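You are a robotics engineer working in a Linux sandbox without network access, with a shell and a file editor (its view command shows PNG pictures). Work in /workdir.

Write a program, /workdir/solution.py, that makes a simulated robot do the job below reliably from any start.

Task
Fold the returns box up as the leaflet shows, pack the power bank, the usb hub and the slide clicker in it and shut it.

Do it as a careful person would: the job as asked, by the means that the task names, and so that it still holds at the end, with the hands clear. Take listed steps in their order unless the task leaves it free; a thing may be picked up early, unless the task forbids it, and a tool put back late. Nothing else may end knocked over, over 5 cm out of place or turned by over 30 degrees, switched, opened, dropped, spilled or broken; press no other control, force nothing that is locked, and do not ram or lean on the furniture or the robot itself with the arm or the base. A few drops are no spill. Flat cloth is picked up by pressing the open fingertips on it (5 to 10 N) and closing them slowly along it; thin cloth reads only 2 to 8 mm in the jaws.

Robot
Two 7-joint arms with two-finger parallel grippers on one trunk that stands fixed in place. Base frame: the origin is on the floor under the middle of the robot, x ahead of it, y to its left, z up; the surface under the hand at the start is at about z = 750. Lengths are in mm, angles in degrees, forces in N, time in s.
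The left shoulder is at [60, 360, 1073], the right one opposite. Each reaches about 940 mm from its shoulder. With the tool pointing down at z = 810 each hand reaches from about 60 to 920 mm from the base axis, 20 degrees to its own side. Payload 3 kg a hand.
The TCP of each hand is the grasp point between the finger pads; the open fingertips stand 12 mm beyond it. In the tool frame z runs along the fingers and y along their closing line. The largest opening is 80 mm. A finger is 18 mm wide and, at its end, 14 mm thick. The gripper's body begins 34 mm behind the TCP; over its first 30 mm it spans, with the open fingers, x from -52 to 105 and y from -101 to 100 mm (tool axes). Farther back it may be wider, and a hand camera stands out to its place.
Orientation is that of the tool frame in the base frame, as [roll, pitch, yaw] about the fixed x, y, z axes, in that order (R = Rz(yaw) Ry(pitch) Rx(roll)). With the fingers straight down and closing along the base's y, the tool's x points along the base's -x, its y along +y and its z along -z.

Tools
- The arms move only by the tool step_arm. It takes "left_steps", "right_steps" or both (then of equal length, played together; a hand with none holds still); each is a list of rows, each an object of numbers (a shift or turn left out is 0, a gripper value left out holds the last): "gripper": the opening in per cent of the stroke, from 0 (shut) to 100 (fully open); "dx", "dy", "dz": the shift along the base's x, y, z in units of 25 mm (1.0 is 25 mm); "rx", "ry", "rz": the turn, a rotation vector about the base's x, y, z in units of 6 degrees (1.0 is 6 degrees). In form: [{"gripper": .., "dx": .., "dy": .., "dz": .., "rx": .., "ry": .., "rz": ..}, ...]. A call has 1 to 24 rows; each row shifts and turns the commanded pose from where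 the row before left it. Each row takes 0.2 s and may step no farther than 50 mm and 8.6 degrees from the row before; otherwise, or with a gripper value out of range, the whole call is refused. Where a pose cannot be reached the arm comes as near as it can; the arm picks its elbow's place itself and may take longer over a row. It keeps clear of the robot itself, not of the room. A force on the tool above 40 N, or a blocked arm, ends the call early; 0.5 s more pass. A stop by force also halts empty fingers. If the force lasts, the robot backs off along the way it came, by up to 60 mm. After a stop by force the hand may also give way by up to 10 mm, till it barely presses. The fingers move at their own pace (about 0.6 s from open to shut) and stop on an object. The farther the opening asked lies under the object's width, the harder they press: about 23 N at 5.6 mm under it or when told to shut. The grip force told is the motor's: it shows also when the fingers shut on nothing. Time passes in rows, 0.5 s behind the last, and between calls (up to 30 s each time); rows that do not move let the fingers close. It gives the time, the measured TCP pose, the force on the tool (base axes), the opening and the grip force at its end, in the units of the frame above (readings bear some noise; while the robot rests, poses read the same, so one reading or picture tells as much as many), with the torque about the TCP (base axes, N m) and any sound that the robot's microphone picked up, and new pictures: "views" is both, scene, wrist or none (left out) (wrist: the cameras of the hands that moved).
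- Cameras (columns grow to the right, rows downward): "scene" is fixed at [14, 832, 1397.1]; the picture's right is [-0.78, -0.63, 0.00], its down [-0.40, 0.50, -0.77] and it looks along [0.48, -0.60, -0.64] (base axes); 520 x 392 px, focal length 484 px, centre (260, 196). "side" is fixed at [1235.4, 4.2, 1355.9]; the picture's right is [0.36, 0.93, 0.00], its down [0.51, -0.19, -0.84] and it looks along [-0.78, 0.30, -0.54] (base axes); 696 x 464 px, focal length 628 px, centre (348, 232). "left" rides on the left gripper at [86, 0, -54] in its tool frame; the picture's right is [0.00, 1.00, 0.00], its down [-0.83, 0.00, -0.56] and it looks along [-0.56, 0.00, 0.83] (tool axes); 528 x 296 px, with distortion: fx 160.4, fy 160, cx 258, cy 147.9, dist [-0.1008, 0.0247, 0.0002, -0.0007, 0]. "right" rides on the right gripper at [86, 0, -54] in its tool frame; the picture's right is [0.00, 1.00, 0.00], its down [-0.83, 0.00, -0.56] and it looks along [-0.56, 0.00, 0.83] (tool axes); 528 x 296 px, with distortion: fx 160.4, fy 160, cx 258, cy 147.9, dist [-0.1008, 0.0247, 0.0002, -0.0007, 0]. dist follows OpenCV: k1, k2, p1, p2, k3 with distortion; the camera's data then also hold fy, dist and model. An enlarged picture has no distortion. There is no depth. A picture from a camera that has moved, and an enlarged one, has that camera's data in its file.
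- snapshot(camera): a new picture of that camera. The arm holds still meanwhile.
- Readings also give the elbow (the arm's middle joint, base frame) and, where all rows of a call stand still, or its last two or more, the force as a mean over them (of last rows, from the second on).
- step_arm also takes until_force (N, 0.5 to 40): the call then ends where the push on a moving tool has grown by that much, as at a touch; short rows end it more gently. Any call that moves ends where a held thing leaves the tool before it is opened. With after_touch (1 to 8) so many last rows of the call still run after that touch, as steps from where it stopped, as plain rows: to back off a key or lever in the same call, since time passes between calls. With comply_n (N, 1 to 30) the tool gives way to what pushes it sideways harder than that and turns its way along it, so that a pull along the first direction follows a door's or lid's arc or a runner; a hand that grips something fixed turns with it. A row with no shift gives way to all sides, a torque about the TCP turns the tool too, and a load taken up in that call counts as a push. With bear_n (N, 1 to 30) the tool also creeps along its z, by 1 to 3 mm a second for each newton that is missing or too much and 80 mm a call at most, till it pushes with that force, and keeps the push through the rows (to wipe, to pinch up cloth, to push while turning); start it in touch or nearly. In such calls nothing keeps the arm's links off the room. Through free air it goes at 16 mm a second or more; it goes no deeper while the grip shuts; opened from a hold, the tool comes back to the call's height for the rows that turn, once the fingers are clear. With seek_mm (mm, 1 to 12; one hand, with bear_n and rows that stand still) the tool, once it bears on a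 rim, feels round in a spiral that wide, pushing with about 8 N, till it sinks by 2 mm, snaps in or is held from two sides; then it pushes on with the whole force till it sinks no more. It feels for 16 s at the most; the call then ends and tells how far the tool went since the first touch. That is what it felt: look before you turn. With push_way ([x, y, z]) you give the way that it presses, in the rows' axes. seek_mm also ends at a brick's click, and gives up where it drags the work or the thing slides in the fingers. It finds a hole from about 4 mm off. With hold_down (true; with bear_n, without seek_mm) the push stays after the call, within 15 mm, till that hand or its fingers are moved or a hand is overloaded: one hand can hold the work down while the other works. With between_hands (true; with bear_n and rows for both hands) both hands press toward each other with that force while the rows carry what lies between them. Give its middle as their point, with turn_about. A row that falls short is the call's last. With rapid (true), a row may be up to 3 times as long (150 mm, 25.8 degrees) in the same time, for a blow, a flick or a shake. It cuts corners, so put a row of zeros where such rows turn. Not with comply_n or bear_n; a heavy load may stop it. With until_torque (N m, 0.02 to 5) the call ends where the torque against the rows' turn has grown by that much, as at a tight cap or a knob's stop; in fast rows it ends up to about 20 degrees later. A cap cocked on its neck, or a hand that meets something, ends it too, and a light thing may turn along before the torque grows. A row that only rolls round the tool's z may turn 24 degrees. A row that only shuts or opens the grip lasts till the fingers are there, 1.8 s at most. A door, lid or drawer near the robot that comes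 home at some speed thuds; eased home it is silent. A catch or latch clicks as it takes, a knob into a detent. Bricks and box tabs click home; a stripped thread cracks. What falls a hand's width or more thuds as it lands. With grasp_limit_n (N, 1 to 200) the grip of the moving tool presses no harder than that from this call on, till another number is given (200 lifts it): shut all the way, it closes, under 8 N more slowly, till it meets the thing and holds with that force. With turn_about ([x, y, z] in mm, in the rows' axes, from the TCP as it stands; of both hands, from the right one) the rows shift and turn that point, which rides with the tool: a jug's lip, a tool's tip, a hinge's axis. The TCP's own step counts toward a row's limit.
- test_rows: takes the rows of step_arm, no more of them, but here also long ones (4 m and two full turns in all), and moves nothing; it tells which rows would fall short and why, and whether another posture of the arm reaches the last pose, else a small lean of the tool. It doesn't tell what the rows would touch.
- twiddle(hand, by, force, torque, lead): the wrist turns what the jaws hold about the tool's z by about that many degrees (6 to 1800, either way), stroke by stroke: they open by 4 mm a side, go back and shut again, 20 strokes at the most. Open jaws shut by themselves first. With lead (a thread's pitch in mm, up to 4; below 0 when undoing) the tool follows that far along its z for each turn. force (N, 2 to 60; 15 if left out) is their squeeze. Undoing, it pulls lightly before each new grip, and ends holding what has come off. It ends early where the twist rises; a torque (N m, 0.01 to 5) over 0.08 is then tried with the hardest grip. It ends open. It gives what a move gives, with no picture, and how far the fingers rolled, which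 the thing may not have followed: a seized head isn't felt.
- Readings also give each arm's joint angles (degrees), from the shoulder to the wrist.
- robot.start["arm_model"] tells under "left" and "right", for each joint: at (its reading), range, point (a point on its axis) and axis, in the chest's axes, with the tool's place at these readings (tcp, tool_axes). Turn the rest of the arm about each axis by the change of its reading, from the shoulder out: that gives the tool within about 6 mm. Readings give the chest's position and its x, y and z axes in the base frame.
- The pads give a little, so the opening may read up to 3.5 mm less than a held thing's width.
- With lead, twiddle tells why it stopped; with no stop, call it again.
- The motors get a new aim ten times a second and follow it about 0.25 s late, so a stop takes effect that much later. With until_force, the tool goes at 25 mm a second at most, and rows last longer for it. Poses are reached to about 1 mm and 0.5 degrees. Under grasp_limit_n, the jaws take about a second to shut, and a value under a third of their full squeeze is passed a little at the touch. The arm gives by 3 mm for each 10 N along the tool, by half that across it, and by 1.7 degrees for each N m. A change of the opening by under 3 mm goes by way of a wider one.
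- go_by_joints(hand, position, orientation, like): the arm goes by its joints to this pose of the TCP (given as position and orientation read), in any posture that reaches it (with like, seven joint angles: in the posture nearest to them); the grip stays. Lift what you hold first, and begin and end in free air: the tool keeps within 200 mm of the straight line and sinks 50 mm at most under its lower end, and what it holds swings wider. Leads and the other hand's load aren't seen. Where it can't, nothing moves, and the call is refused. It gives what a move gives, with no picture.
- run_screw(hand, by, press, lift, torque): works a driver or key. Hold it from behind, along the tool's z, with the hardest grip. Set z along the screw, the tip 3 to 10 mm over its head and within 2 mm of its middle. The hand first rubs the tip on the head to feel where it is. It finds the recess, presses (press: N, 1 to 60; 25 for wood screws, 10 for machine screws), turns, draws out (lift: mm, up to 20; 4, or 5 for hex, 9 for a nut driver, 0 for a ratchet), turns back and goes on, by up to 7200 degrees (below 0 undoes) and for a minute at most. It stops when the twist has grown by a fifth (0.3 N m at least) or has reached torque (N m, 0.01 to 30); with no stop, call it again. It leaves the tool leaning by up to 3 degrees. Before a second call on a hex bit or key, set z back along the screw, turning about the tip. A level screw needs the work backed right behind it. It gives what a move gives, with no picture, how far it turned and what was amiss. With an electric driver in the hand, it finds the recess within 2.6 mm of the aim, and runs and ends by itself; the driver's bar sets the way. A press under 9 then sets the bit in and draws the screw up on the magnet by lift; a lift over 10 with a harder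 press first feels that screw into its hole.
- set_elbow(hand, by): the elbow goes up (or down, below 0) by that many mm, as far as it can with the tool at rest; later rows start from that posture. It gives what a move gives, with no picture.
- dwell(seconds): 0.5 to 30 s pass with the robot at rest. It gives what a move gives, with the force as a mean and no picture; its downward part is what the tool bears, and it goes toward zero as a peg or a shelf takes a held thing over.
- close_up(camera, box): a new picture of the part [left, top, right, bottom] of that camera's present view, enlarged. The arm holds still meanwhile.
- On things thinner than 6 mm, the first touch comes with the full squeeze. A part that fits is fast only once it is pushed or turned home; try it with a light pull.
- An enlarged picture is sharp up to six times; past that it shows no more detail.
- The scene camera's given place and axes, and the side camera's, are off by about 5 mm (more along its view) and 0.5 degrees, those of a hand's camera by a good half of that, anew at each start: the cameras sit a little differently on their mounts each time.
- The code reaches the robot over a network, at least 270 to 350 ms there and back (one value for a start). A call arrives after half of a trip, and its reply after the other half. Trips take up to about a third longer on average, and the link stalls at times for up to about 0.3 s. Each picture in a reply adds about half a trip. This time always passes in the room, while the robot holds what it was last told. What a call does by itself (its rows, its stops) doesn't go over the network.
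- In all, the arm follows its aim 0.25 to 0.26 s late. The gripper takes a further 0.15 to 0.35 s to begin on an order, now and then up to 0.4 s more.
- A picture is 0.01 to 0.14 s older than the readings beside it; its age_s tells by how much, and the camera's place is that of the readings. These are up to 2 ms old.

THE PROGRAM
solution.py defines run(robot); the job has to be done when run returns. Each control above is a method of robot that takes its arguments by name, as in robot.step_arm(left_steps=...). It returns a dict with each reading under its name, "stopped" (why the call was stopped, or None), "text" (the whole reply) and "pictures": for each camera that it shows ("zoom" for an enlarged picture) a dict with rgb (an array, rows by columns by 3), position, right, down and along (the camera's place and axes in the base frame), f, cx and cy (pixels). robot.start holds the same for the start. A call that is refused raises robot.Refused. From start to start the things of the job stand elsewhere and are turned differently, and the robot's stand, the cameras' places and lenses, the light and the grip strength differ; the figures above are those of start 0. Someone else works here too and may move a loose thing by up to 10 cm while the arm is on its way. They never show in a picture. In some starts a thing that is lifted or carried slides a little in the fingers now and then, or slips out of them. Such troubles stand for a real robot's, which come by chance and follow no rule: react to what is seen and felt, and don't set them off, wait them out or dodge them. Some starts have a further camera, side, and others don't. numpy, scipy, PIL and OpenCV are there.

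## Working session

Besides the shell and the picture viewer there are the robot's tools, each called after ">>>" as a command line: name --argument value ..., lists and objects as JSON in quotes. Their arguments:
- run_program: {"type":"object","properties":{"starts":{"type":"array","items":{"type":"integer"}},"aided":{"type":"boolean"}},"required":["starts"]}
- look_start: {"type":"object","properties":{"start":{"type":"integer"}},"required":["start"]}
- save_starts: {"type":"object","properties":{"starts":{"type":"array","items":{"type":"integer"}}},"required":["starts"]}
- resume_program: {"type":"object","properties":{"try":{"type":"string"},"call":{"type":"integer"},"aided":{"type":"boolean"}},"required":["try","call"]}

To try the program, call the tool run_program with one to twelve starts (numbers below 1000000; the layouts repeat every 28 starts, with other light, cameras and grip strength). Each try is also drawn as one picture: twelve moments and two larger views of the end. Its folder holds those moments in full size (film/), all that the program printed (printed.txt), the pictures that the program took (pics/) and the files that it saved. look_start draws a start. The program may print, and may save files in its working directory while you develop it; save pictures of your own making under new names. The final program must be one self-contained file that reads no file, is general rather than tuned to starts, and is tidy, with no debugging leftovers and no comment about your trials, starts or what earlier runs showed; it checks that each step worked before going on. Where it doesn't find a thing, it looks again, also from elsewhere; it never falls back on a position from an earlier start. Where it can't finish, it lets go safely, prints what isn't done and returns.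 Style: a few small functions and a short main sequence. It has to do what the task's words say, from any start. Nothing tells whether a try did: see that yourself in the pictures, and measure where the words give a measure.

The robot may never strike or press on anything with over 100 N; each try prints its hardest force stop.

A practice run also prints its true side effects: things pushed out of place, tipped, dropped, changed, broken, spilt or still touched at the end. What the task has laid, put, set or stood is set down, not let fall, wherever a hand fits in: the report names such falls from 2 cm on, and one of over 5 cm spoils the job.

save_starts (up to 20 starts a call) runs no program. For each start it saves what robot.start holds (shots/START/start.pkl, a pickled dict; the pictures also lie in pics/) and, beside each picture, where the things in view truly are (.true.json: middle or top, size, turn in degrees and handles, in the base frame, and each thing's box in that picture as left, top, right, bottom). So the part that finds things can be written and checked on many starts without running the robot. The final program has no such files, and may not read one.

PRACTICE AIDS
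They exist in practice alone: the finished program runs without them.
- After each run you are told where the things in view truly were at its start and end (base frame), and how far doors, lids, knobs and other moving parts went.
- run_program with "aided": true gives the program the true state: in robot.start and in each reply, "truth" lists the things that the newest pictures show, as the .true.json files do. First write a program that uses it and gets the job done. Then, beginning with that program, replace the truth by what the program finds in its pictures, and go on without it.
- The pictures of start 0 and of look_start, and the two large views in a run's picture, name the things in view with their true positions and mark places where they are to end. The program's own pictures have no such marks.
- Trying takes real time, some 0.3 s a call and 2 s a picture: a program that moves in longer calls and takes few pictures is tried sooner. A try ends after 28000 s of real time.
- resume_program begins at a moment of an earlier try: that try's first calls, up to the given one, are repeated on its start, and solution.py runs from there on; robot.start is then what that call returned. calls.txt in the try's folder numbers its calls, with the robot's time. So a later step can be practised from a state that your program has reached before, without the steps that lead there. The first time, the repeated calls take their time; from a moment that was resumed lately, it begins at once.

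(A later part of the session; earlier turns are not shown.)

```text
truly, at the start (base frame, mm): returns box middle [570.0, 178.0, 751.0], turned 9.0 degrees; power bank middle [748.0, -195.0, 760.0], turned 5.0 degrees; returns box inside top [569.0, 180.0, 753.0], turned 9.0 degrees; usb hub middle [556.0, -276.0, 759.0], turned 86.0 degrees; slide clicker middle [556.0, -96.0, 760.0], turned 58.0 degrees; returns box right side middle [695.0, 198.0, 751.0], turned to 0.0 degrees (shut 90.0, open 0.0); returns box right back ear middle [679.0, 298.0, 751.0], turned to 0.0 degrees (shut 90.0, open 0.0); returns box back wall middle [554.0, 279.0, 751.0], turned to -0.0 degrees (shut 90.0, open 0.0); returns box right front ear middle [711.0, 97.0, 751.0], turned to -0.0 degrees (shut 90.0, open 0.0); returns box front wall middle [585.0, 77.0, 751.0], turned to -0.0 degrees (shut 90.0, open 0.0); returns box right lid wing middle [654.0, 396.0, 751.0], turned to 0.0 degrees (shut 90.0, open 0.0); returns box wall top middle [590.0, 49.0, 751.0], turned to -0.0 degrees (shut 90.0, open 0.0); returns box lid middle [539.0, 375.0, 751.0], turned to 0.0 degrees (shut 90.0, open 0.0); returns box left side middle [444.0, 159.0, 751.0], turned to 0.0 degrees (shut 90.0, open 0.0); returns box inner wall middle [594.0, 21.0, 751.0], turned to -0.0 degrees (shut 90.0, open 0.0); returns box left back ear middle [428.0, 260.0, 751.0], turned to 0.0 degrees (shut 90.0, open 0.0)
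truly, at the end (base frame, mm): returns box middle [538.0, 1.0, 751.0], turned -91.0 degrees; power bank middle [541.0, 67.0, 763.0], turned -91.0 degrees; returns box inside top [540.0, 1.0, 753.0], turned -91.0 degrees; usb hub middle [543.0, 6.0, 762.0], turned -1.0 degrees; slide clicker middle [541.0, -52.0, 763.0], turned 89.0 degrees; returns box right lid wing middle [540.0, -97.0, 805.0], turned to 87.6 degrees (shut 90.0, open 0.0)
truly, parts that move: returns box right side turns from 90 (shut) to 0 (open) degrees: 0 at the start, 0 to 147.4 on the way, 89.4 at the end; returns box right back ear turns from 90 (shut) to 0 (open) degrees: 0 at the start, -30.9 to 150.4 on the way, 89.3 at the end; returns box back wall turns from 90 (shut) to 0 (open) degrees: -0 at the start, -2 to 45.5 on the way, 43 at the end; returns box right front ear turns from 90 (shut) to 0 (open) degrees: -0 at the start, -30.9 to 150.8 on the way, 89.6 at the end; returns box front wall turns from 90 (shut) to 0 (open) degrees: -0 at the start, -6.9 to 90.5 on the way, 89.4 at the end; returns box right lid wing turns from 90 (shut) to 0 (open) degrees: 0 at the start, -0.1 to 99.7 on the way, 87.6 at the end; returns box wall top turns from 90 (shut) to 0 (open) degrees: -0 at the start, -3.2 to 98 on the way, 86.4 at the end; returns box lid turns from 90 (shut) to 0 (open) degrees: 0 at the start, -1.1 to 77.3 on the way, 77.3 at the end
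shut: press lid did not work
Not done: the box is not shut.

start 1007: the program ran to its end; ended at 1331 s after 489 calls; force stops 1, the hardest at 40 N; side effects: none; picture: runs/067_start1007/film.png
truly, at the start (base frame, mm): returns box middle [568.0, 173.0, 751.0], turned 18.0 degrees; power bank middle [525.0, -84.0, 760.0], turned 13.0 degrees; returns box inside top [567.0, 174.0, 753.0], turned 18.0 degrees; usb hub middle [836.0, -21.0, 759.0], turned 110.0 degrees; slide clicker middle [683.0, -94.0, 760.0], turned -177.0 degrees; returns box left back ear middle [415.0, 229.0, 751.0], turned to 0.0 degrees (shut 90.0, open 0.0); returns box back wall middle [535.0, 270.0, 751.0], turned to -0.0 degrees (shut 90.0, open 0.0); returns box left side middle [447.0, 132.0, 751.0], turned to 0.0 degrees (shut 90.0, open 0.0); returns box left lid wing middle [393.0, 328.0, 751.0], turned to 0.0 degrees (shut 90.0, open 0.0); returns box lid middle [505.0, 362.0, 751.0], turned to -0.0 degrees (shut 90.0, open 0.0); returns box right back ear middle [656.0, 309.0, 751.0], turned to 0.0 degrees (shut 90.0, open 0.0); returns box left front ear middle [479.0, 35.0, 751.0], turned to -0.0 degrees (shut 90.0, open 0.0); returns box front wall middle [600.0, 75.0, 751.0], turned to -0.0 degrees (shut 90.0, open 0.0); returns box right side middle [688.0, 213.0, 751.0], turned to 0.0 degrees (shut 90.0, open 0.0); returns box lid flap middle [476.0, 449.0, 751.0], turned to 0.0 degrees (shut 90.0, open 0.0); returns box right lid wing middle [614.0, 401.0, 751.0], turned to 0.0 degrees (shut 90.0, open 0.0)
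truly, at the end (base frame, mm): returns box middle [539.0, 0.0, 751.0], turned -91.0 degrees; power bank middle [544.0, 63.0, 763.0], turned -92.0 degrees; returns box inside top [540.0, 0.0, 753.0], turned -91.0 degrees; usb hub middle [542.0, 6.0, 762.0], turned -2.0 degrees; slide clicker middle [541.0, -53.0, 763.0], turned 88.0 degrees; returns box right lid wing middle [539.0, -98.0, 783.0], turned to 87.8 degrees (shut 90.0, open 0.0); returns box right side middle [537.0, -102.0, 777.0], turned to 89.2 degrees (shut 90.0, open 0.0); returns box right front ear middle [464.0, -71.0, 777.0], turned to 89.6 degrees (shut 90.0, open 0.0); returns box wall top middle [465.0, 1.0, 803.0], turned to 86.4 degrees (shut 90.0, open 0.0); returns box lid middle [544.0, 0.0, 803.0], turned to 89.9 degrees (shut 90.0, open 0.0); returns box right back ear middle [610.0, -75.0, 777.0], turned to 90.2 degrees (shut 90.0, open 0.0); returns box lid flap middle [477.0, 1.0, 783.0], turned to 103.3 degrees (shut 90.0, open 0.0); returns box inner wall middle [469.0, 1.0, 778.0], turned to 92.7 degrees (shut 90.0, open 0.0); returns box front wall middle [462.0, 1.0, 777.0], turned to 89.4 degrees (shut 90.0, open 0.0)
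truly, parts that move: returns box left back ear turns from 90 (shut) to 0 (open) degrees: 0 at the start, -48.2 to 151.2 on the way, 89.9 at the end; returns box back wall turns from 90 (shut) to 0 (open) degrees: -0 at the start, -1.3 to 45.1 on the way, 44.7 at the end; returns box left side turns from 90 (shut) to 0 (open) degrees: 0 at the start, 0 to 151.6 on the way, 89.8 at the end; returns box left lid wing turns from 90 (shut) to 0 (open) degrees: 0 at the start, 0 to 100.4 on the way, 87.9 at the end; returns box lid turns from 90 (shut) to 0 (open) degrees: -0 at the start, -0.2 to 89.9 on the way, 89.9 at the end; returns box right back ear turns from 90 (shut) to 0 (open) degrees: 0 at the start, -35.1 to 150.3 on the way, 90.2 at the end; returns box left front ear turns from 90 (shut) to 0 (open) degrees: -0 at the start, -48.2 to 151.1 on the way, 89.6 at the end; returns box front wall turns from 90 (shut) to 0 (open) degrees: -0 at the start, -0.8 to 90.5 on the way, 89.4 at the end
slide_blank: stopped in row 5 (left hand): the force on the tool passed its limit at 40 N (the readings are from after the stop); the commanded pose is now the measured one
The box is folded up, packed and shut.

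start 1008: the program ran to its end; ended at 1390 s after 505 calls; force stops 1, the hardest at 40 N; side effects: none; picture: runs/067_start1008/film.png
truly, at the start (base frame, mm): returns box middle [491.0, 330.0, 751.0], turned -21.0 degrees; power bank middle [508.0, 2.0, 760.0], turned -39.0 degrees; returns box inside top [491.0, 331.0, 753.0], turned -21.0 degrees; usb hub middle [661.0, 117.0, 759.0], turned 81.0 degrees; slide clicker middle [629.0, 3.0, 760.0], turned -115.0 degrees; returns box left side middle [372.0, 376.0, 751.0], turned to 0.0 degrees (shut 90.0, open 0.0); returns box left back ear middle [410.0, 471.0, 751.0], turned to 0.0 degrees (shut 90.0, open 0.0); returns box left front ear middle [335.0, 281.0, 751.0], turned to -0.0 degrees (shut 90.0, open 0.0); returns box back wall middle [528.0, 425.0, 751.0], turned to -0.0 degrees (shut 90.0, open 0.0); returns box front wall middle [453.0, 234.0, 751.0], turned to -0.0 degrees (shut 90.0, open 0.0); returns box inner wall middle [432.0, 181.0, 751.0], turned to -0.0 degrees (shut 90.0, open 0.0); returns box wall top middle [443.0, 207.0, 751.0], turned to -0.0 degrees (shut 90.0, open 0.0); returns box right front ear middle [571.0, 188.0, 751.0], turned to -0.0 degrees (shut 90.0, open 0.0); returns box left lid wing middle [456.0, 561.0, 751.0], turned to 0.0 degrees (shut 90.0, open 0.0); returns box lid middle [563.0, 515.0, 751.0], turned to 0.0 degrees (shut 90.0, open 0.0); returns box right side middle [609.0, 283.0, 751.0], turned to 0.0 degrees (shut 90.0, open 0.0)
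truly, at the end (base frame, mm): returns box middle [442.0, 0.0, 751.0], turned -90.0 degrees; power bank middle [447.0, 63.0, 763.0], turned -90.0 degrees; returns box inside top [444.0, 0.0, 753.0], turned -90.0 degrees; usb hub middle [448.0, 4.0, 762.0], turned 0.0 degrees; slide clicker middle [445.0, -54.0, 763.0], turned -90.0 degrees; returns box right lid wing middle [443.0, -98.0, 783.0], turned to 87.9 degrees (shut 90.0, open 0.0); returns box right side middle [442.0, -102.0, 777.0], turned to 89.8 degrees (shut 90.0, open 0.0); returns box right front ear middle [369.0, -72.0, 777.0], turned to 89.6 degrees (shut 90.0, open 0.0); returns box right back ear middle [515.0, -74.0, 777.0], turned to 90.0 degrees (shut 90.0, open 0.0); returns box lid middle [447.0, 0.0, 803.0], turned to 89.3 degrees (shut 90.0, open 0.0); returns box wall top middle [369.0, 0.0, 803.0], turned to 84.9 degrees (shut 90.0, open 0.0); returns box lid flap middle [380.0, 0.0, 783.0], turned to 103.0 degrees (shut 90.0, open 0.0); returns box inner wall middle [373.0, 0.0, 778.0], turned to 94.3 degrees (shut 90.0, open 0.0); returns box front wall middle [366.0, 0.0, 777.0], turned to 89.5 degrees (shut 90.0, open 0.0); returns box back wall middle [519.0, -1.0, 777.0], turned to 90.5 degrees (shut 90.0, open 0.0)
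truly, parts that move: returns box left side turns from 90 (shut) to 0 (open) degrees: 0 at the start, 0 to 148.9 on the way, 89.7 at the end; returns box left back ear turns from 90 (shut) to 0 (open) degrees: 0 at the start, -37.6 to 150.5 on the way, 89.9 at the end; returns box left front ear turns from 90 (shut) to 0 (open) degrees: -0 at the start, -37.6 to 151.5 on the way, 89.6 at the end; returns box back wall turns from 90 (shut) to 0 (open) degrees: -0 at the start, -0.6 to 90.5 on the way, 90.5 at the end; returns box front wall turns from 90 (shut) to 0 (open) degrees: -0 at the start, -1.3 to 90.5 on the way, 89.5 at the end; returns box inner wall turns from 90 (shut) to 0 (open) degrees: -0 at the start, -0.3 to 111.4 on the way, 94.3 at the end; returns box wall top turns from 90 (shut) to 0 (open) degrees: -0 at the start, -0.2 to 97.8 on the way, 84.9 at the end; returns box right front ear turns from 90 (shut) to 0 (open) degrees: -0 at the start, -50.1 to 150.9 on the way, 89.6 at the end
carry: stopped in row 9 (right hand): the held thing left the tool; the commanded pose is now the measured one
slide_blank: stopped in row 24 (right hand): the force on the tool passed its limit at 40 N (the readings are from after the stop); the commanded pose is now the measured one
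The box is folded up, packed and shut.

start 1009: the program ran to its end; ended at 1256 s after 452 calls; force stops 0; side effects: none; picture: runs/067_start1009/film.png
truly, at the start (base frame, mm): returns box middle [649.0, 244.0, 751.0], turned -2.0 degrees; power bank middle [448.0, -82.0, 760.0], turned 101.0 degrees; returns box inside top [649.0, 245.0, 753.0], turned -2.0 degrees; usb hub middle [582.0, -121.0, 759.0], turned -77.0 degrees; slide clicker middle [714.0, -30.0, 760.0], turned 15.0 degrees; returns box left side middle [522.0, 249.0, 751.0], turned to 0.0 degrees (shut 90.0, open 0.0); returns box left back ear middle [527.0, 351.0, 751.0], turned to 0.0 degrees (shut 90.0, open 0.0); returns box back wall middle [654.0, 346.0, 751.0], turned to -0.0 degrees (shut 90.0, open 0.0); returns box left front ear middle [518.0, 147.0, 751.0], turned to -0.0 degrees (shut 90.0, open 0.0); returns box front wall middle [645.0, 141.0, 751.0], turned to -0.0 degrees (shut 90.0, open 0.0); returns box left lid wing middle [542.0, 451.0, 751.0], turned to 0.0 degrees (shut 90.0, open 0.0); returns box wall top middle [644.0, 113.0, 751.0], turned to -0.0 degrees (shut 90.0, open 0.0); returns box lid middle [658.0, 443.0, 751.0], turned to 0.0 degrees (shut 90.0, open 0.0); returns box inner wall middle [643.0, 84.0, 751.0], turned to -0.0 degrees (shut 90.0, open 0.0); returns box right side middle [776.0, 238.0, 751.0], turned to 0.0 degrees (shut 90.0, open 0.0); returns box right back ear middle [780.0, 340.0, 751.0], turned to 0.0 degrees (shut 90.0, open 0.0)
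truly, at the end (base frame, mm): returns box middle [494.0, -1.0, 751.0], turned -90.0 degrees; power bank middle [497.0, 66.0, 763.0], turned 90.0 degrees; returns box inside top [495.0, -1.0, 753.0], turned -90.0 degrees; usb hub middle [495.0, 6.0, 762.0], turned 180.0 degrees; slide clicker middle [496.0, -52.0, 763.0], turned -91.0 degrees; returns box right lid wing middle [496.0, -98.0, 783.0], turned to 87.8 degrees (shut 90.0, open 0.0); returns box right side middle [494.0, -102.0, 777.0], turned to 89.4 degrees (shut 90.0, open 0.0); returns box right front ear middle [420.0, -73.0, 777.0], turned to 89.6 degrees (shut 90.0, open 0.0); returns box right back ear middle [567.0, -74.0, 777.0], turned to 89.6 degrees (shut 90.0, open 0.0); returns box wall top middle [420.0, 0.0, 803.0], turned to 87.0 degrees (shut 90.0, open 0.0); returns box lid middle [499.0, -1.0, 803.0], turned to 90.5 degrees (shut 90.0, open 0.0); returns box lid flap middle [432.0, -1.0, 782.0], turned to 101.9 degrees (shut 90.0, open 0.0); returns box inner wall middle [424.0, 0.0, 778.0], turned to 92.1 degrees (shut 90.0, open 0.0); returns box front wall middle [417.0, 0.0, 777.0], turned to 89.4 degrees (shut 90.0, open 0.0)
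truly, parts that move: returns box left side turns from 90 (shut) to 0 (open) degrees: 0 at the start, 0 to 150.6 on the way, 89.7 at the end; returns box left back ear turns from 90 (shut) to 0 (open) degrees: 0 at the start, -44.3 to 151.2 on the way, 89.4 at the end; returns box back wall turns from 90 (shut) to 0 (open) degrees: -0 at the start, -0.8 to 45.3 on the way, 44.8 at the end; returns box left front ear turns from 90 (shut) to 0 (open) degrees: -0 at the start, -44.4 to 151.8 on the way, 89.6 at the end; returns box front wall turns from 90 (shut) to 0 (open) degrees: -0 at the start, -0.1 to 90.5 on the way, 89.4 at the end; returns box left lid wing turns from 90 (shut) to 0 (open) degrees: 0 at the start, 0 to 98.5 on the way, 87.9 at the end; returns box wall top turns from 90 (shut) to 0 (open) degrees: -0 at the start, -6.2 to 98.2 on the way, 87 at the end; returns box lid turns from 90 (shut) to 0 (open) degrees: 0 at the start, -0.1 to 90.5 on the way, 90.5 at the end
The box is folded up, packed and shut.

start 1010: the program ran to its end; ended at 1451 s after 525 calls; force stops 0; side effects: none; picture: runs/067_start1010/film.png
truly, at the start (base frame, mm): returns box middle [494.0, 263.0, 751.0], turned 41.0 degrees; power bank middle [470.0, 12.0, 760.0], turned -127.0 degrees; returns box inside top [492.0, 264.0, 753.0], turned 41.0 degrees; usb hub middle [455.0, -183.0, 759.0], turned 176.0 degrees; slide clicker middle [661.0, -34.0, 760.0], turned 14.0 degrees; leaflet middle [812.0, 337.0, 883.0], turned -83.0 degrees; returns box right side middle [590.0, 346.0, 751.0], turned to 0.0 degrees (shut 90.0, open 0.0); returns box right front ear middle [657.0, 268.0, 751.0], turned to -0.0 degrees (shut 90.0, open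 0.0); returns box right back ear middle [524.0, 423.0, 751.0], turned to 0.0 degrees (shut 90.0, open 0.0); returns box front wall middle [560.0, 185.0, 751.0], turned to -0.0 degrees (shut 90.0, open 0.0); returns box wall top middle [579.0, 163.0, 751.0], turned to -0.0 degrees (shut 90.0, open 0.0); returns box back wall middle [427.0, 341.0, 751.0], turned to -0.0 degrees (shut 90.0, open 0.0); returns box inner wall middle [597.0, 142.0, 751.0], turned to -0.0 degrees (shut 90.0, open 0.0); returns box right lid wing middle [450.0, 492.0, 751.0], turned to 0.0 degrees (shut 90.0, open 0.0); returns box lid middle [364.0, 414.0, 751.0], turned to -0.0 degrees (shut 90.0, open 0.0); returns box left side middle [397.0, 180.0, 751.0], turned to 0.0 degrees (shut 90.0, open 0.0)
truly, at the end (base frame, mm): returns box middle [442.0, 4.0, 751.0], turned -89.0 degrees; power bank middle [445.0, 65.0, 763.0], turned 90.0 degrees; returns box inside top [443.0, 4.0, 753.0], turned -89.0 degrees; usb hub middle [447.0, 7.0, 762.0], turned -180.0 degrees; slide clicker middle [448.0, -49.0, 763.0], turned -89.0 degrees; returns box right lid wing middle [446.0, -94.0, 783.0], turned to 87.9 degrees (shut 90.0, open 0.0); returns box right side middle [443.0, -97.0, 777.0], turned to 89.7 degrees (shut 90.0, open 0.0); returns box right front ear middle [369.0, -69.0, 777.0], turned to 89.6 degrees (shut 90.0, open 0.0); returns box right back ear middle [516.0, -68.0, 777.0], turned to 89.5 degrees (shut 90.0, open 0.0); returns box lid middle [448.0, 4.0, 803.0], turned to 91.9 degrees (shut 90.0, open 0.0); returns box wall top middle [368.0, 3.0, 803.0], turned to 87.3 degrees (shut 90.0, open 0.0); returns box lid flap middle [381.0, 3.0, 782.0], turned to 101.2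 degrees (shut 90.0, open 0.0); returns box inner wall middle [372.0, 3.0, 778.0], turned to 91.9 degrees (shut 90.0, open 0.0)
truly, parts that move: returns box right side turns from 90 (shut) to 0 (open) degrees: 0 at the start, 0 to 149.9 on the way, 89.7 at the end; returns box right front ear turns from 90 (shut) to 0 (open) degrees: -0 at the start, -41.8 to 150.6 on the way, 89.6 at the end; returns box right back ear turns from 90 (shut) to 0 (open) degrees: 0 at the start, -41.8 to 150.8 on the way, 89.5 at the end; returns box front wall turns from 90 (shut) to 0 (open) degrees: -0 at the start, -1.5 to 90.5 on the way, 89.4 at the end; returns box wall top turns from 90 (shut) to 0 (open) degrees: -0 at the start, -0.2 to 98.1 on the way, 87.3 at the end; returns box back wall turns from 90 (shut) to 0 (open) degrees: -0 at the start, -0.7 to 45.5 on the way, 43 at the end; returns box inner wall turns from 90 (shut) to 0 (open) degrees: -0 at the start, -0 to 110.6 on the way, 91.9 at the end; returns box right lid wing turns from 90 (shut) to 0 (open) degrees: 0 at the start, -0.1 to 100.7 on the way, 87.9 at the end
carry: stopped in row 7 (right hand): the held thing left the tool; the commanded pose is now the measured one
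carry: stopped in row 13 (right hand): the held thing left the tool; the commanded pose is now the measured one
carry: stopped in row 9 (right hand): the held thing left the tool; the commanded pose is now the measured one
The box is folded up, packed and shut.

start 1011: the program ran to its end; ended at 1277 s after 454 calls; force stops 0; side effects: none; picture: runs/067_start1011/film.png
truly, at the start (base frame, mm): returns box middle [518.0, 137.0, 751.0], turned -8.0 degrees; power bank middle [324.0, -186.0, 760.0], turned -174.0 degrees; returns box inside top [518.0, 139.0, 753.0], turned -8.0 degrees; usb hub middle [484.0, -183.0, 759.0], turned 43.0 degrees; slide clicker middle [394.0, -232.0, 760.0], turned -12.0 degrees; returns box back wall middle [533.0, 239.0, 751.0], turned to -0.0 degrees (shut 90.0, open 0.0); returns box front wall middle [503.0, 36.0, 751.0], turned to -0.0 degrees (shut 90.0, open 0.0); returns box right side middle [644.0, 119.0, 751.0], turned to 0.0 degrees (shut 90.0, open 0.0); returns box left side middle [392.0, 156.0, 751.0], turned to 0.0 degrees (shut 90.0, open 0.0); returns box right back ear middle [658.0, 220.0, 751.0], turned to 0.0 degrees (shut 90.0, open 0.0); returns box left back ear middle [407.0, 257.0, 751.0], turned to 0.0 degrees (shut 90.0, open 0.0); returns box wall top middle [499.0, 8.0, 751.0], turned to -0.0 degrees (shut 90.0, open 0.0); returns box lid middle [547.0, 335.0, 751.0], turned to 0.0 degrees (shut 90.0, open 0.0); returns box right front ear middle [629.0, 17.0, 751.0], turned to -0.0 degrees (shut 90.0, open 0.0); returns box left front ear middle [377.0, 54.0, 751.0], turned to -0.0 degrees (shut 90.0, open 0.0); returns box inner wall middle [495.0, -20.0, 751.0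], turned to -0.0 degrees (shut 90.0, open 0.0)
truly, at the end (base frame, mm): returns box middle [425.0, 5.0, 751.0], turned -91.0 degrees; power bank middle [431.0, 70.0, 763.0], turned 89.0 degrees; returns box inside top [427.0, 5.0, 753.0], turned -91.0 degrees; usb hub middle [431.0, 9.0, 762.0], turned -1.0 degrees; slide clicker middle [427.0, -48.0, 763.0], turned -91.0 degrees; returns box right lid wing middle [427.0, -93.0, 782.0], turned to 87.9 degrees (shut 90.0, open 0.0); returns box right side middle [424.0, -97.0, 777.0], turned to 89.8 degrees (shut 90.0, open 0.0); returns box right back ear middle [498.0, -69.0, 777.0], turned to 89.5 degrees (shut 90.0, open 0.0); returns box right front ear middle [351.0, -66.0, 777.0], turned to 89.6 degrees (shut 90.0, open 0.0); returns box lid middle [431.0, 5.0, 801.0], turned to 92.4 degrees (shut 90.0, open 0.0); returns box wall top middle [352.0, 6.0, 803.0], turned to 86.3 degrees (shut 90.0, open 0.0); returns box back wall middle [502.0, 4.0, 777.0], turned to 88.8 degrees (shut 90.0, open 0.0); returns box lid flap middle [365.0, 6.0, 779.0], turned to 103.3 degrees (shut 90.0, open 0.0); returns box inner wall middle [355.0, 6.0, 778.0], turned to 92.9 degrees (shut 90.0, open 0.0)
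truly, parts that move: returns box back wall turns from 90 (shut) to 0 (open) degrees: -0 at the start, -1.5 to 88.8 on the way, 88.8 at the end; returns box front wall turns from 90 (shut) to 0 (open) degrees: -0 at the start, -2.4 to 90.5 on the way, 89.4 at the end; returns box right side turns from 90 (shut) to 0 (open) degrees: 0 at the start, 0 to 153.4 on the way, 89.8 at the end; returns box left side turns from 90 (shut) to 0 (open) degrees: 0 at the start, 0 to 152.5 on the way, 89.6 at the end; returns box right back ear turns from 90 (shut) to 0 (open) degrees: 0 at the start, -54.5 to 150.9 on the way, 89.5 at the end; returns box left back ear turns from 90 (shut) to 0 (open) degrees: 0 at the start, -51.2 to 149.9 on the way, 89.3 at the end; returns box wall top turns from 90 (shut) to 0 (open) degrees: -0 at the start, -0.1 to 97.6 on the way, 86.3 at the end; returns box lid turns from 90 (shut) to 0 (open) degrees: 0 at the start, -0.3 to 92.4 on the way, 92.4 at the end
The box is folded up, packed and shut.
```

View /workdir/runs/067_start1006/film.png

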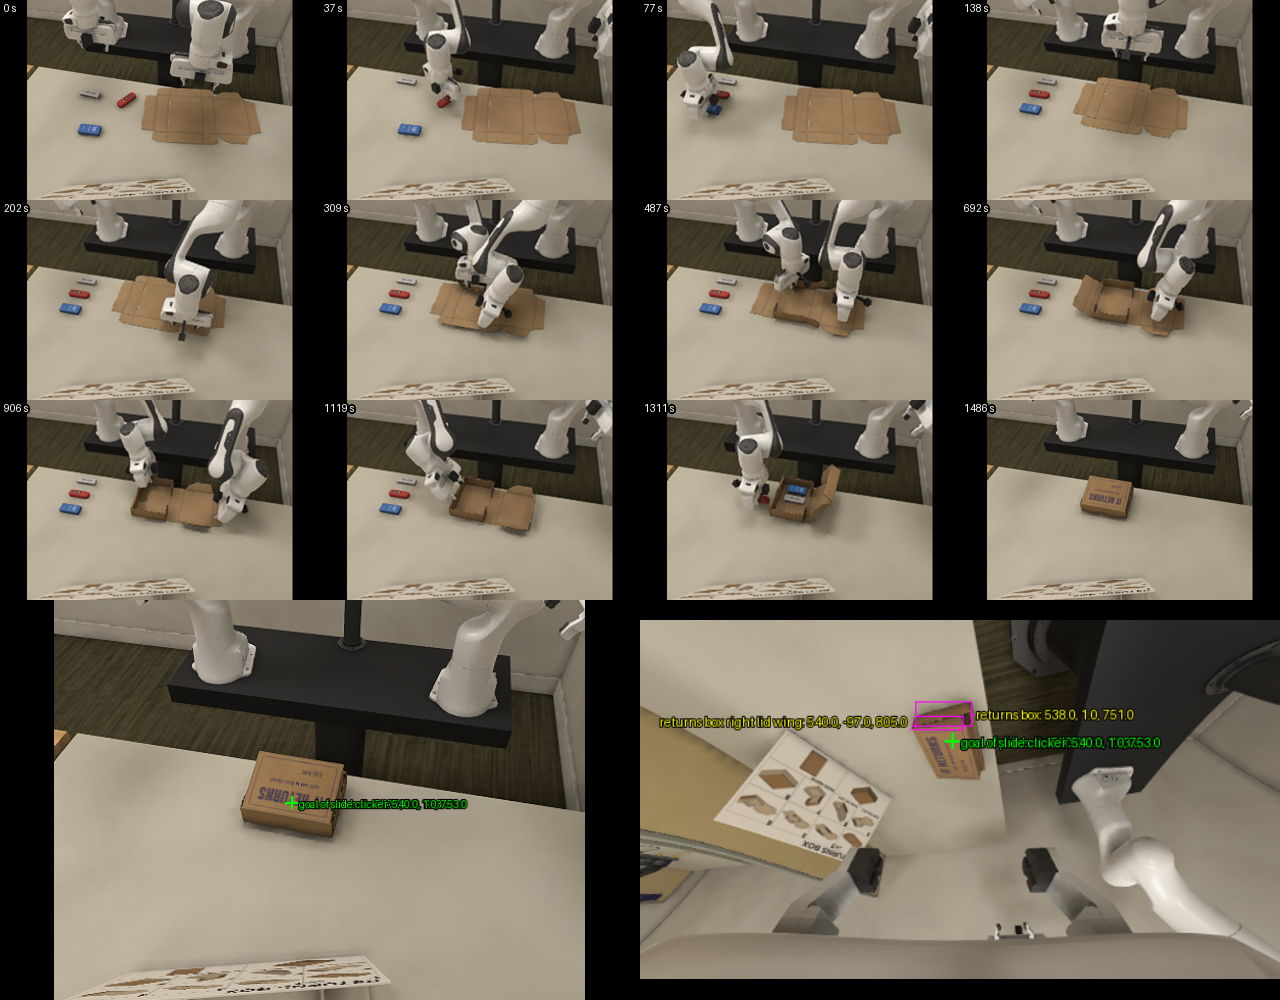

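```bash
cd /workdir; ls runs/067_start1006 runs/067_start1006/film; ls runs/067_start1006/pics | tail -30
```

```text
runs/067_start1006:
calls.txt
film
film.png
pics
printed.txt
solution.py

runs/067_start1006/film:
00_0s.png
01_37s.png
02_77s.png
03_138s.png
04_202s.png
05_309s.png
06_487s.png
07_692s.png
08_906s.png
09_1119s.png
10_1311s.png
11_1486s.png
513_zoom.json
513_zoom.png
516_zoom.json
516_zoom.png
530_zoom.json
530_zoom.png
531_zoom.json
531_zoom.png
533_zoom.json
533_zoom.png
543_zoom.json
543_zoom.png
544_zoom.json
544_zoom.png
556_zoom.json
556_zoom.png
557_zoom.json
557_zoom.png
566_zoom.json
566_zoom.png
567_zoom.json
567_zoom.png
576_zoom.json
576_zoom.png
577_zoom.json
577_zoom.png
587_zoom.json
587_zoom.png
588_zoom.json
588_zoom.png
```

```bash
cd /workdir && sed -n 420,800p solution.py
```

```text
    for yaw in yaws:
        inside = shadow([(solid @ turn(Z, yaw).T)[:, 1::-1] / CELL + half for solid in solids], (2 * half + 1,) * 2, 2)
        ring = cv2.dilate(inside, np.ones((7, 7))) - inside
        score = cv2.filter2D(seen, -1, inside / inside.sum() - ring / ring.sum(), borderType=cv2.BORDER_CONSTANT) * where
        cell = np.unravel_index(score.argmax(), score.shape)
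        if score[cell] > best[0]:
            best = (score[cell], Frame(*GRID[cell][:2], yaw))
    return best


def table_edge(views):
    """The x at which the dark floor gives way to the table."""
    light = sum(view.on_table(view.clear * (view.rgb[..., 1] > 0.5 * view.camera.white[1])) for view in views)
    light = (light / (sum(view.on_table(view.clear) for view in views) + 0.01))[:100, abs(GRID[0, :, 1]) < 360].mean(1)
    return GRID[3 + np.argmax(light[6:] + light[4:-2] - light[2:-4] - light[:-6]), 0, 0]


class Fit:
    """Compares the masks with the outline of a model, whose solids depend on some values."""

    def __init__(self, views, masks, model):
        self.views, self.masks, self.model = views, masks, model

    def misfit(self, values, scale):
        solids, parts = self.model(values), []
        for view, mask in zip(self.views, self.masks):
            part = (view.outline(solids, 3 if scale == 1 else 1) - mask) * view.weight
            part = cv2.resize(part, None, fx=1 / scale, fy=1 / scale, interpolation=cv2.INTER_AREA)
            parts.append(cv2.GaussianBlur(part, (0, 0), 1).ravel() * (0.4 * scale))
        return np.concatenate(parts)

    def cost(self, values):
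        return np.sum(self.misfit(values, 2) ** 2)

    def refine(self, values, spreads, steps, scales):
        """Gauss-Newton from coarse to fine; each value is held near its start by its spread."""
        start, values, free = values, values.copy(), np.flatnonzero(spreads)
        weights = np.diag(1 / spreads[free] ** 2)
        for scale in scales:
            nudges = np.diag(steps * math.sqrt(scale))[free]
            slopes = np.array([(self.misfit(values + nudge, scale) - self.misfit(values - nudge, scale)) / (2 * nudge.sum())
                               for nudge in nudges])
            for _ in range(4):
                pull = slopes @ self.misfit(values, scale) + weights @ (values - start)[free]
                values[free] -= np.linalg.solve(slopes @ slopes.T + weights, pull)
        return values

    def match(self, values):
        """From 0 to 1: how much more the masks are set just inside the outline than just outside it."""
        shares = np.zeros((2, 2))
        for view, mask in zip(self.views, self.masks):
            inside = view.outline(self.model(values), 1)
            band = np.ones((2 * int(math.sqrt(inside.sum()) / 25) + 5,) * 2)
            rims = inside - cv2.erode(inside, band), cv2.dilate(inside, band) - inside
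            shares += [((rim * view.clear * mask).sum(), (rim * view.clear).sum()) for rim in rims]
        within, without = shares[:, 0] / (shares[:, 1] + 50)
        return within - without


def fit_box(views, box, angles):
    """The box near this one that the views show, and how well; some creases may have moved, to about these angles."""
    def model(values):
        return box.changed(dict(zip(angles, values[3:])), Frame(*values[:3]))

    fit = Fit(views, [view.card() for view in views], lambda values: model(values).solids())
    values, count = np.r_[box.origin[:2], box.yaw, list(angles.values())], len(angles)
    undone = np.r_[0, 0, 0, [box[name] - angle for name, angle in angles.items()]]
    steps = np.r_[0.7, 0.7, 0.25, [1.5] * count]
    values = fit.refine(values, np.r_[60, 60, 20, [0] * count], steps, (24, 16, 8, 4))
    values = min((values + share * undone for share in np.arange(0, 1.1, 0.125)), key=fit.cost)
    for crease in np.eye(3 + count)[3:]:
        values = values + crease * min(range(-100, 30, 10), key=lambda by: fit.cost(values + by * crease) + abs(by) / 3)
    values = fit.refine(values, np.r_[60, 60, 20, [8] * count], steps, (4, 2, 1, 1))
    return model(values), fit.match(values)


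def fit_item(views, item, place, floor=0):
    fit = Fit(views, [view.like(item) for view in views], lambda values: [item_solid(item, Frame(*values), floor)])
    values = fit.refine(np.r_[place.origin[:2], place.yaw], vec(30, 30, 30), vec(0.5, 0.5, 1), (8, 4, 2, 1))
    return Frame(*values), fit.match(values)


def calibrate(views, box, cameras):
    """Finds the two cameras' errors from views of the flat blank."""
    def model(values):
        for camera, error in zip(cameras, values[3:].reshape(2, 7)):
            camera.error = error
        return Box(*values[:3]).solids()

    spreads = np.r_[20, 20, 10, [3, 3, 4, 0.4, 0.4, 0.4, 0.01] * 2]
    steps = np.r_[0.7, 0.7, 0.25, [0.7, 0.7, 1.5, 0.1, 0.1, 0.2, 0.002] * 2]
    fit = Fit(views, [view.card() for view in views], model)
    model(fit.refine(np.r_[box.origin[:2], box.yaw, np.zeros(14)], spreads, steps, (6, 2, 1)))


class Eyes:
    """Looks with the hands' cameras, and knows the table's near edge and where the things were last seen."""

    def __init__(self, arms):
        self.arms, self.cameras = arms, {hand: Camera() for hand in HANDS}
        self.edge, self.box, self.places = None, Box(0, 0, 0), {}

    def shoot(self, hand, points=None):
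        """An enlarged picture of these points, or of all that the hand's camera sees."""
        frame = vec(10, 0, 518, 285)
        if points is not None:
            pose = self.arms.pose(hand)
            local = ((points - pose.point) @ pose.axes - CAMERA) @ CAMERA_AXES
            pixels = 160 * local[:, :2] / local[:, 2:] + (258, 148)
            frame = np.clip(np.r_[pixels.min(0) - 12, pixels.max(0) + 12], (0, 0, 60, 40), (468, 256, 528, 296))
        reply = self.arms.call("close_up", camera=hand, box=frame.round().astype(int).tolist())
        return View(self.cameras[hand], reply["pictures"]["zoom"])

    def surveys(self):
        """Wide views of the table, and again from elsewhere for as long as they are asked for."""
        for x in (530, 620, 450):
            self.arms.travel(self.box.height() + 40, exact=False, left=looking(vec(x, 540, 1170), vec(x, 300, TABLE)),
                             right=looking(vec(x, -430, 1110), vec(x, -230, TABLE)))
            views = [self.shoot(hand) for hand in HANDS]
            self.arms.travel(exact=False, right=looking(vec(x, -200, 1110), vec(x, 0, TABLE)))
            yield views + [self.shoot("right")]

    def spot(self, views, item, where=None):
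        """Notes where the views show the item, on the table or in that part of the grid; true if they do."""
        if where is None:
            where = (GRID[..., 0] > self.edge - 20) & (GRID[..., 1] < 400)
        score, place = search(views, [view.like(item) for view in views], [item_solid(item, Frame(0, 0, 0))],
                              range(-30, 150, 10), 15, where)
        if score > 0.45:
            self.places[item.name] = place
        return score > 0.45

    def spot_box(self, views, angles, yaw):
        """Notes where the views show the box, turned by about that much; true if they do."""
        shape = self.box.changed(angles, Frame(0, 0, 0))
        masks = [view.card() for view in views]
        _, place = search(views, masks, shape.solids(), yaw + np.arange(-88, 89, 8), shape.height() / 3)
        box, match = fit_box(views, self.box.changed(place=place), angles)
        if match > 0.5:
            self.box = self.box.changed(place=box)
        return match > 0.5

    def find_all(self):
        for views in self.surveys():
            self.edge = table_edge(views)
            if all([self.spot_box(views, {}, 0)] + [self.spot(views, item) for item in ITEMS]):
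                return
        raise Trouble("the blank or an item is not to be seen")

    def floor(self, place):
        """How high above the table an item lies at that place: in the tray it lies on the card."""
        return 3 if self.box["wall top"] > 45 and self.box.holds(place.origin[None]) else 0

    def find(self, item):
        if self.box["wall top"] > 45 and item in self.packed():
            return
        if not any(self.spot(views, item) for views in self.surveys()):
            raise Trouble(f"the {item.name} is not to be seen")

    def from_home(self, angles):
        """Both hands go to their places beside the box and take a picture of it."""
        corners = np.vstack(self.box.solids() + self.box.changed(angles).solids())
        middle = (corners.min(0) + corners.max(0)) / 2
        cameras = {"left": vec(440, 520, 1170), "right": vec(440, -340, 1170)}
        poses = {hand: looking(camera, middle + (camera - middle) * (0.12, 0.12, 0)) for hand, camera in cameras.items()}
        over = max(90, corners[:, 2].max() - TABLE + 40)
        try:
            self.arms.travel(over, exact=False, **poses)
        except Trouble:
            self.arms.back_off()
            for hand in HANDS:
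                self.arms.travel(over, exact=False, **{hand: poses[hand]})
        self.arms.unwind()
        return [self.shoot(hand, corners) for hand in HANDS]

    def look(self, angles=None):
        """Measures the box anew, after a step that should have brought some creases to these angles."""
        angles = angles or {}
        for _ in range(3):
            box, match = fit_box(self.from_home(angles), self.box, angles)
            if match > 0.6:
                far, self.box = np.linalg.norm(box.origin - self.box.origin) > 25, box
                if not far:
                    return
            elif not any(self.spot_box(views, angles, self.box.yaw) for views in self.surveys()):
                break
        raise Trouble("the box is not to be seen as it should be")

    def calibrate(self):
        views = []
        for hand in HANDS:
            for u in (-120, 120):
                self.arms.travel(exact=False, **{hand: looking(self.box.point(u, 60, 370), self.box.point(-u / 20, 60, 0))})
                views.append(self.shoot(hand, np.vstack(self.box.solids())))
            home = self.from_home({})
        calibrate(views + home, self.box, self.cameras.values())
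        self.look()

    def packed(self):
        """The items that a look from above shows lying in the tray."""
        self.arms.travel(exact=False, right=looking(self.box.point(0, -70, 330), self.box.point(0, 0, 0)))
        views = [self.shoot("right", self.box.solids()[0])]
        tray = (abs(self.box.local(GRID))[..., :2] < (SIDE, WALL)).all(-1)
        return [item for item in ITEMS
                if self.spot(views, item, tray) and self.box.holds(item_solid(item, self.places[item.name]))]


# ---------------------------------------------------------------- ways to handle card

def press(arms, box, hand, u, v, axes, gap=80, force=18, level=3):
    """Holds the card down with the fingertips."""
    arms.travel(**{hand: box.touch((u, v, level + 7), axes, gap, -Z)})
    arms.move(mm=1.5, rest=2, **{hand: box.touch((u, v, level - 4), axes, gap, -Z)})
    arms.bear(hand, force)


def pinch(arms, hand, pose, gap=50, grip=HARD):
    """Straddles an upright panel from above and shuts on it."""
    arms.travel(80, **{hand: pose.opened(gap)})
    closing = [pose.opened(g) for g in (50, 38, 26, 16, 8, 0) if g < gap]
    arms.move(rest=2 if grip == HARD else 6, grip=grip, **{hand: closing})
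    if not 1 < arms.gap(hand) < 15:
        raise Trouble("the panel is not in the fingers")


def sweep(crease, length, angle, lean, gap, yaw=180, deep=14, bite=0):
    """The pose whose fingers' sides hold a panel at that angle; the crease's x points outward."""
    along, under, finger = cos_sin(angle), cos_sin(angle - 90), cos_sin(90 - lean)
    x, z = (length - bite) * along + 1.5 * under - deep * (finger if angle < 90 - lean else along)
    axes = upright(yaw, (lean, 0))
    return crease.tip((x, 0, z + 1.5), axes, gap, edge=-9 * np.sign(axes[0, 0]))


def fold(arms, hand, crease, length, start, top, gap, leans, yaw=180, overhangs=False, hold=25):
    """Takes a panel by its raised or overhanging edge, bends it to `top` and holds it there to set the crease."""
    def at(angle, bite=0):
        lean = np.interp(angle, [100, 150], leans)
        room = length * cos_sin(angle)[1] - 2.5 - 18 * cos_sin(lean)[1]
        return sweep(crease, length, angle, lean, gap, yaw, 14 if overhangs or angle > 45 else min(14, room), bite)

    if start < 40:
        arms.travel(62, **{hand: at(start, -10).shifted(6 * Z)})
        arms.move(mm=2, rest=1, **{hand: [at(start, -10), at(start, 2)]})
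    else:
        start -= 15
        arms.travel(75, **{hand: at(start, -3)})
    angle = min(top + 4, 162)
    rise = [at(a, max(0, 1 - (a - start) / 15)) for a in np.arange(start + 3, angle - 2, 4)]
    arms.move(rest=2, **{hand: rise + [at(angle)]})
    for _ in range(3):
        step = at(top + 1).point - at(top).point
        short = (at(top).point - arms.pose(hand).point) @ step / (step @ step)
        if short < 1.5:
            break
        angle += min(5, short)
        arms.move(mm=2, rest=2, **{hand: at(angle)})
    arms.wait(hold)
    arms.move(**{hand: [at(a) for a in np.arange(top - 5, top / 2 - 6, -6)]})


def slide_blank(arms, box, goal):
    """Slides the flat blank over the table under both hands' fingertips."""
    def at(share, height):
        place = box.toward(goal, share)
        return {"left": place.tip((40, 200, height), upright(-90), 0),
                "right": place.tip((-72, -160, height), upright(90), 0)}

    arms.travel(50, **at(0, 10))
    arms.move(mm=1.5, rest=2, **at(0, -1))
    arms.follow([at(share, -1) for share in (0.25, 0.5, 0.75, 1)], mm=1.8)
    arms.move(mm=5, **at(1, 20))


def slide_tray(arms, box, goal):
    """Takes the tray by its front wall and slides it to the goal."""
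    def at(share):
        return box.toward(goal, share).tip((0, -73, 34), upright(180), 0)

    pinch(arms, "right", at(0), 40)
    count = int(abs(goal.yaw - box.yaw) + np.linalg.norm(goal.origin - box.origin) / 2) // 5 + 3
    arms.move(right=[at(share).shifted(Z) for share in np.linspace(0, 1, count)] + [at(1)])
    arms.let_go("right", 36)


# ---------------------------------------------------------------- folding the box up

def raise_far_panels(arms, box):
    """Pins the far side and far wing and tilts the rest of the blank, which leaves both raised."""
    def at(angle, bite):
        return sweep(box.child(SIDE, 10, 180), 254.6, angle, 25, 70, bite=bite)

    press(arms, box, "left", 124, 150, upright(-180, (8, 0)), force=20)
    arms.travel(right=at(0, -10))
    arms.move(mm=2, rest=1, right=at(0, 1))
    arms.move(right=[at(a, 2) for a in [1, 2, 3, 4.5, *range(6, 45, 2)]])
    arms.wait(8)
    arms.move(right=[at(a, 2) for a in np.linspace(44, 21, 7)])
    arms.move(right=[at(a, 0) for a in np.linspace(19, 0, 8)] + [at(0, -10)],
              left=[arms.aim["left"].shifted(z * Z) for z in range(5, 50, 5)])


def fold_near_side(arms, box):
    press(arms, box, "left", 60, 45, upright(-90, (0, 25)), gap=40, force=21)
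    fold(arms, "right", box.child(-SIDE, -10, 180), 51.4, box["near side"], 151, 70, (25, 10), overhangs=True)


def fold_far_side(arms, box):
    press(arms, box, "right", -55, -20, upright(0, (0, -15)), gap=40, force=20)
    fold(arms, "left", box.child(SIDE, 10), 51.4, box["far side"], 151, 70, (8, 10), yaw=0)


def fold_ear(arms, box, hand, side, end, start):
    """Pinches an ear of an upright side and swings it in."""
    def at(angle):
        cos, sin = cos_sin(angle)
        return box.tip((side * (SIDE - 50 * sin), end * (EAR + 50 * cos), 29), upright(end * (side * angle - 90)), 0)

    pinch(arms, hand, at(start))
    arms.move(**{hand: [at(a) for a in np.linspace(start, 151, 25)[1:]]})
    arms.wait(20)
    arms.move(**{hand: [at(a) for a in np.linspace(151, 90, 9)[1:]]})
    arms.let_go(hand, 30)


def fold_ears(arms, box, hand, end):
    for side, name in ((1, "far"), (-1, "near")):
        angle = box[f"{name} {'front' if end < 0 else 'back'} ear"]
        if angle < 60:
            fold_ear(arms, box, hand, side, end, angle)


def fold_front_ears(arms, box):
    press(arms, box, "left", 0, 215, upright(-90), force=16)
    fold_ears(arms, box, "right", -1)


def fold_back_ears(arms, box):
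    press(arms, box, "right", 0, -165, upright(90, (0, -15)), force=16)
    fold_ears(arms, box, "left", 1)


def raise_front(arms, box):
    """Tips the tray back by its far side to get behind the front strip's edge, and raises that."""
    wall = box.tip((SIDE, 42, 25), upright(-90, (0, 20)), 0)

    def tipped(angle):
        return wall.swung(box.point(0, WALL, 1.5), -box.axes[:, 0], angle)

    def at(angle, bite=0):
        return sweep(box.child(25, -WALL, -90), 107.5, angle, 20, 80, deep=17, bite=bite)

    pinch(arms, "left", wall)
    arms.move(left=[tipped(a) for a in np.linspace(0, 9, 5)])
    arms.travel(right=at(14, -12))
    arms.move(mm=2, rest=1, right=at(14, 2.5))
    arms.move(left=[tipped(a) for a in np.linspace(9, 0, 7)], right=[at(a, 2.5) for a in np.linspace(14, 21, 7)])
    arms.move(rest=3, right=[at(a, max(0, 2.5 - (a - 21) / 15)) for a in np.linspace(24, 82, 17)])
    arms.move(right=[at(a) for a in np.linspace(80, 38, 7)] + [at(38, -20)])
    arms.let_go("left", 50)


def strip_way(angle):
    """The v and z of the way in which a panel of the front strip points, when turned up by this angle."""
    return cos_sin(180 - angle)


def jaws(box, inner, lean, gap):
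    """The hand astride the front wall, leaning toward the lid, with its inner fingertip at that v and z."""
    return box.tip((0, *(inner - cos_sin(-lean) * gap / 2)), upright(0, (0, lean)), gap)


def behind(box, wall):
    """The inner finger's back against the end of the strip when the front wall stands at this angle."""
    inner = wall + box["wall top"] + box["inner wall"]
    end = HIGH * strip_way(wall) + 6.8 * strip_way(wall + box["wall top"]) + 49.6 * strip_way(inner)
    v, z = end + 1.5 * strip_way(inner - 90) - 13.5 * strip_way(max(90, inner))
    return box.tip((0, v - WALL - 48, z), upright(0), 60)


def astride(box, wall, gap=80, clear=0):
    """The outer fingertip behind the top of the front wall when that stands at this angle."""
```

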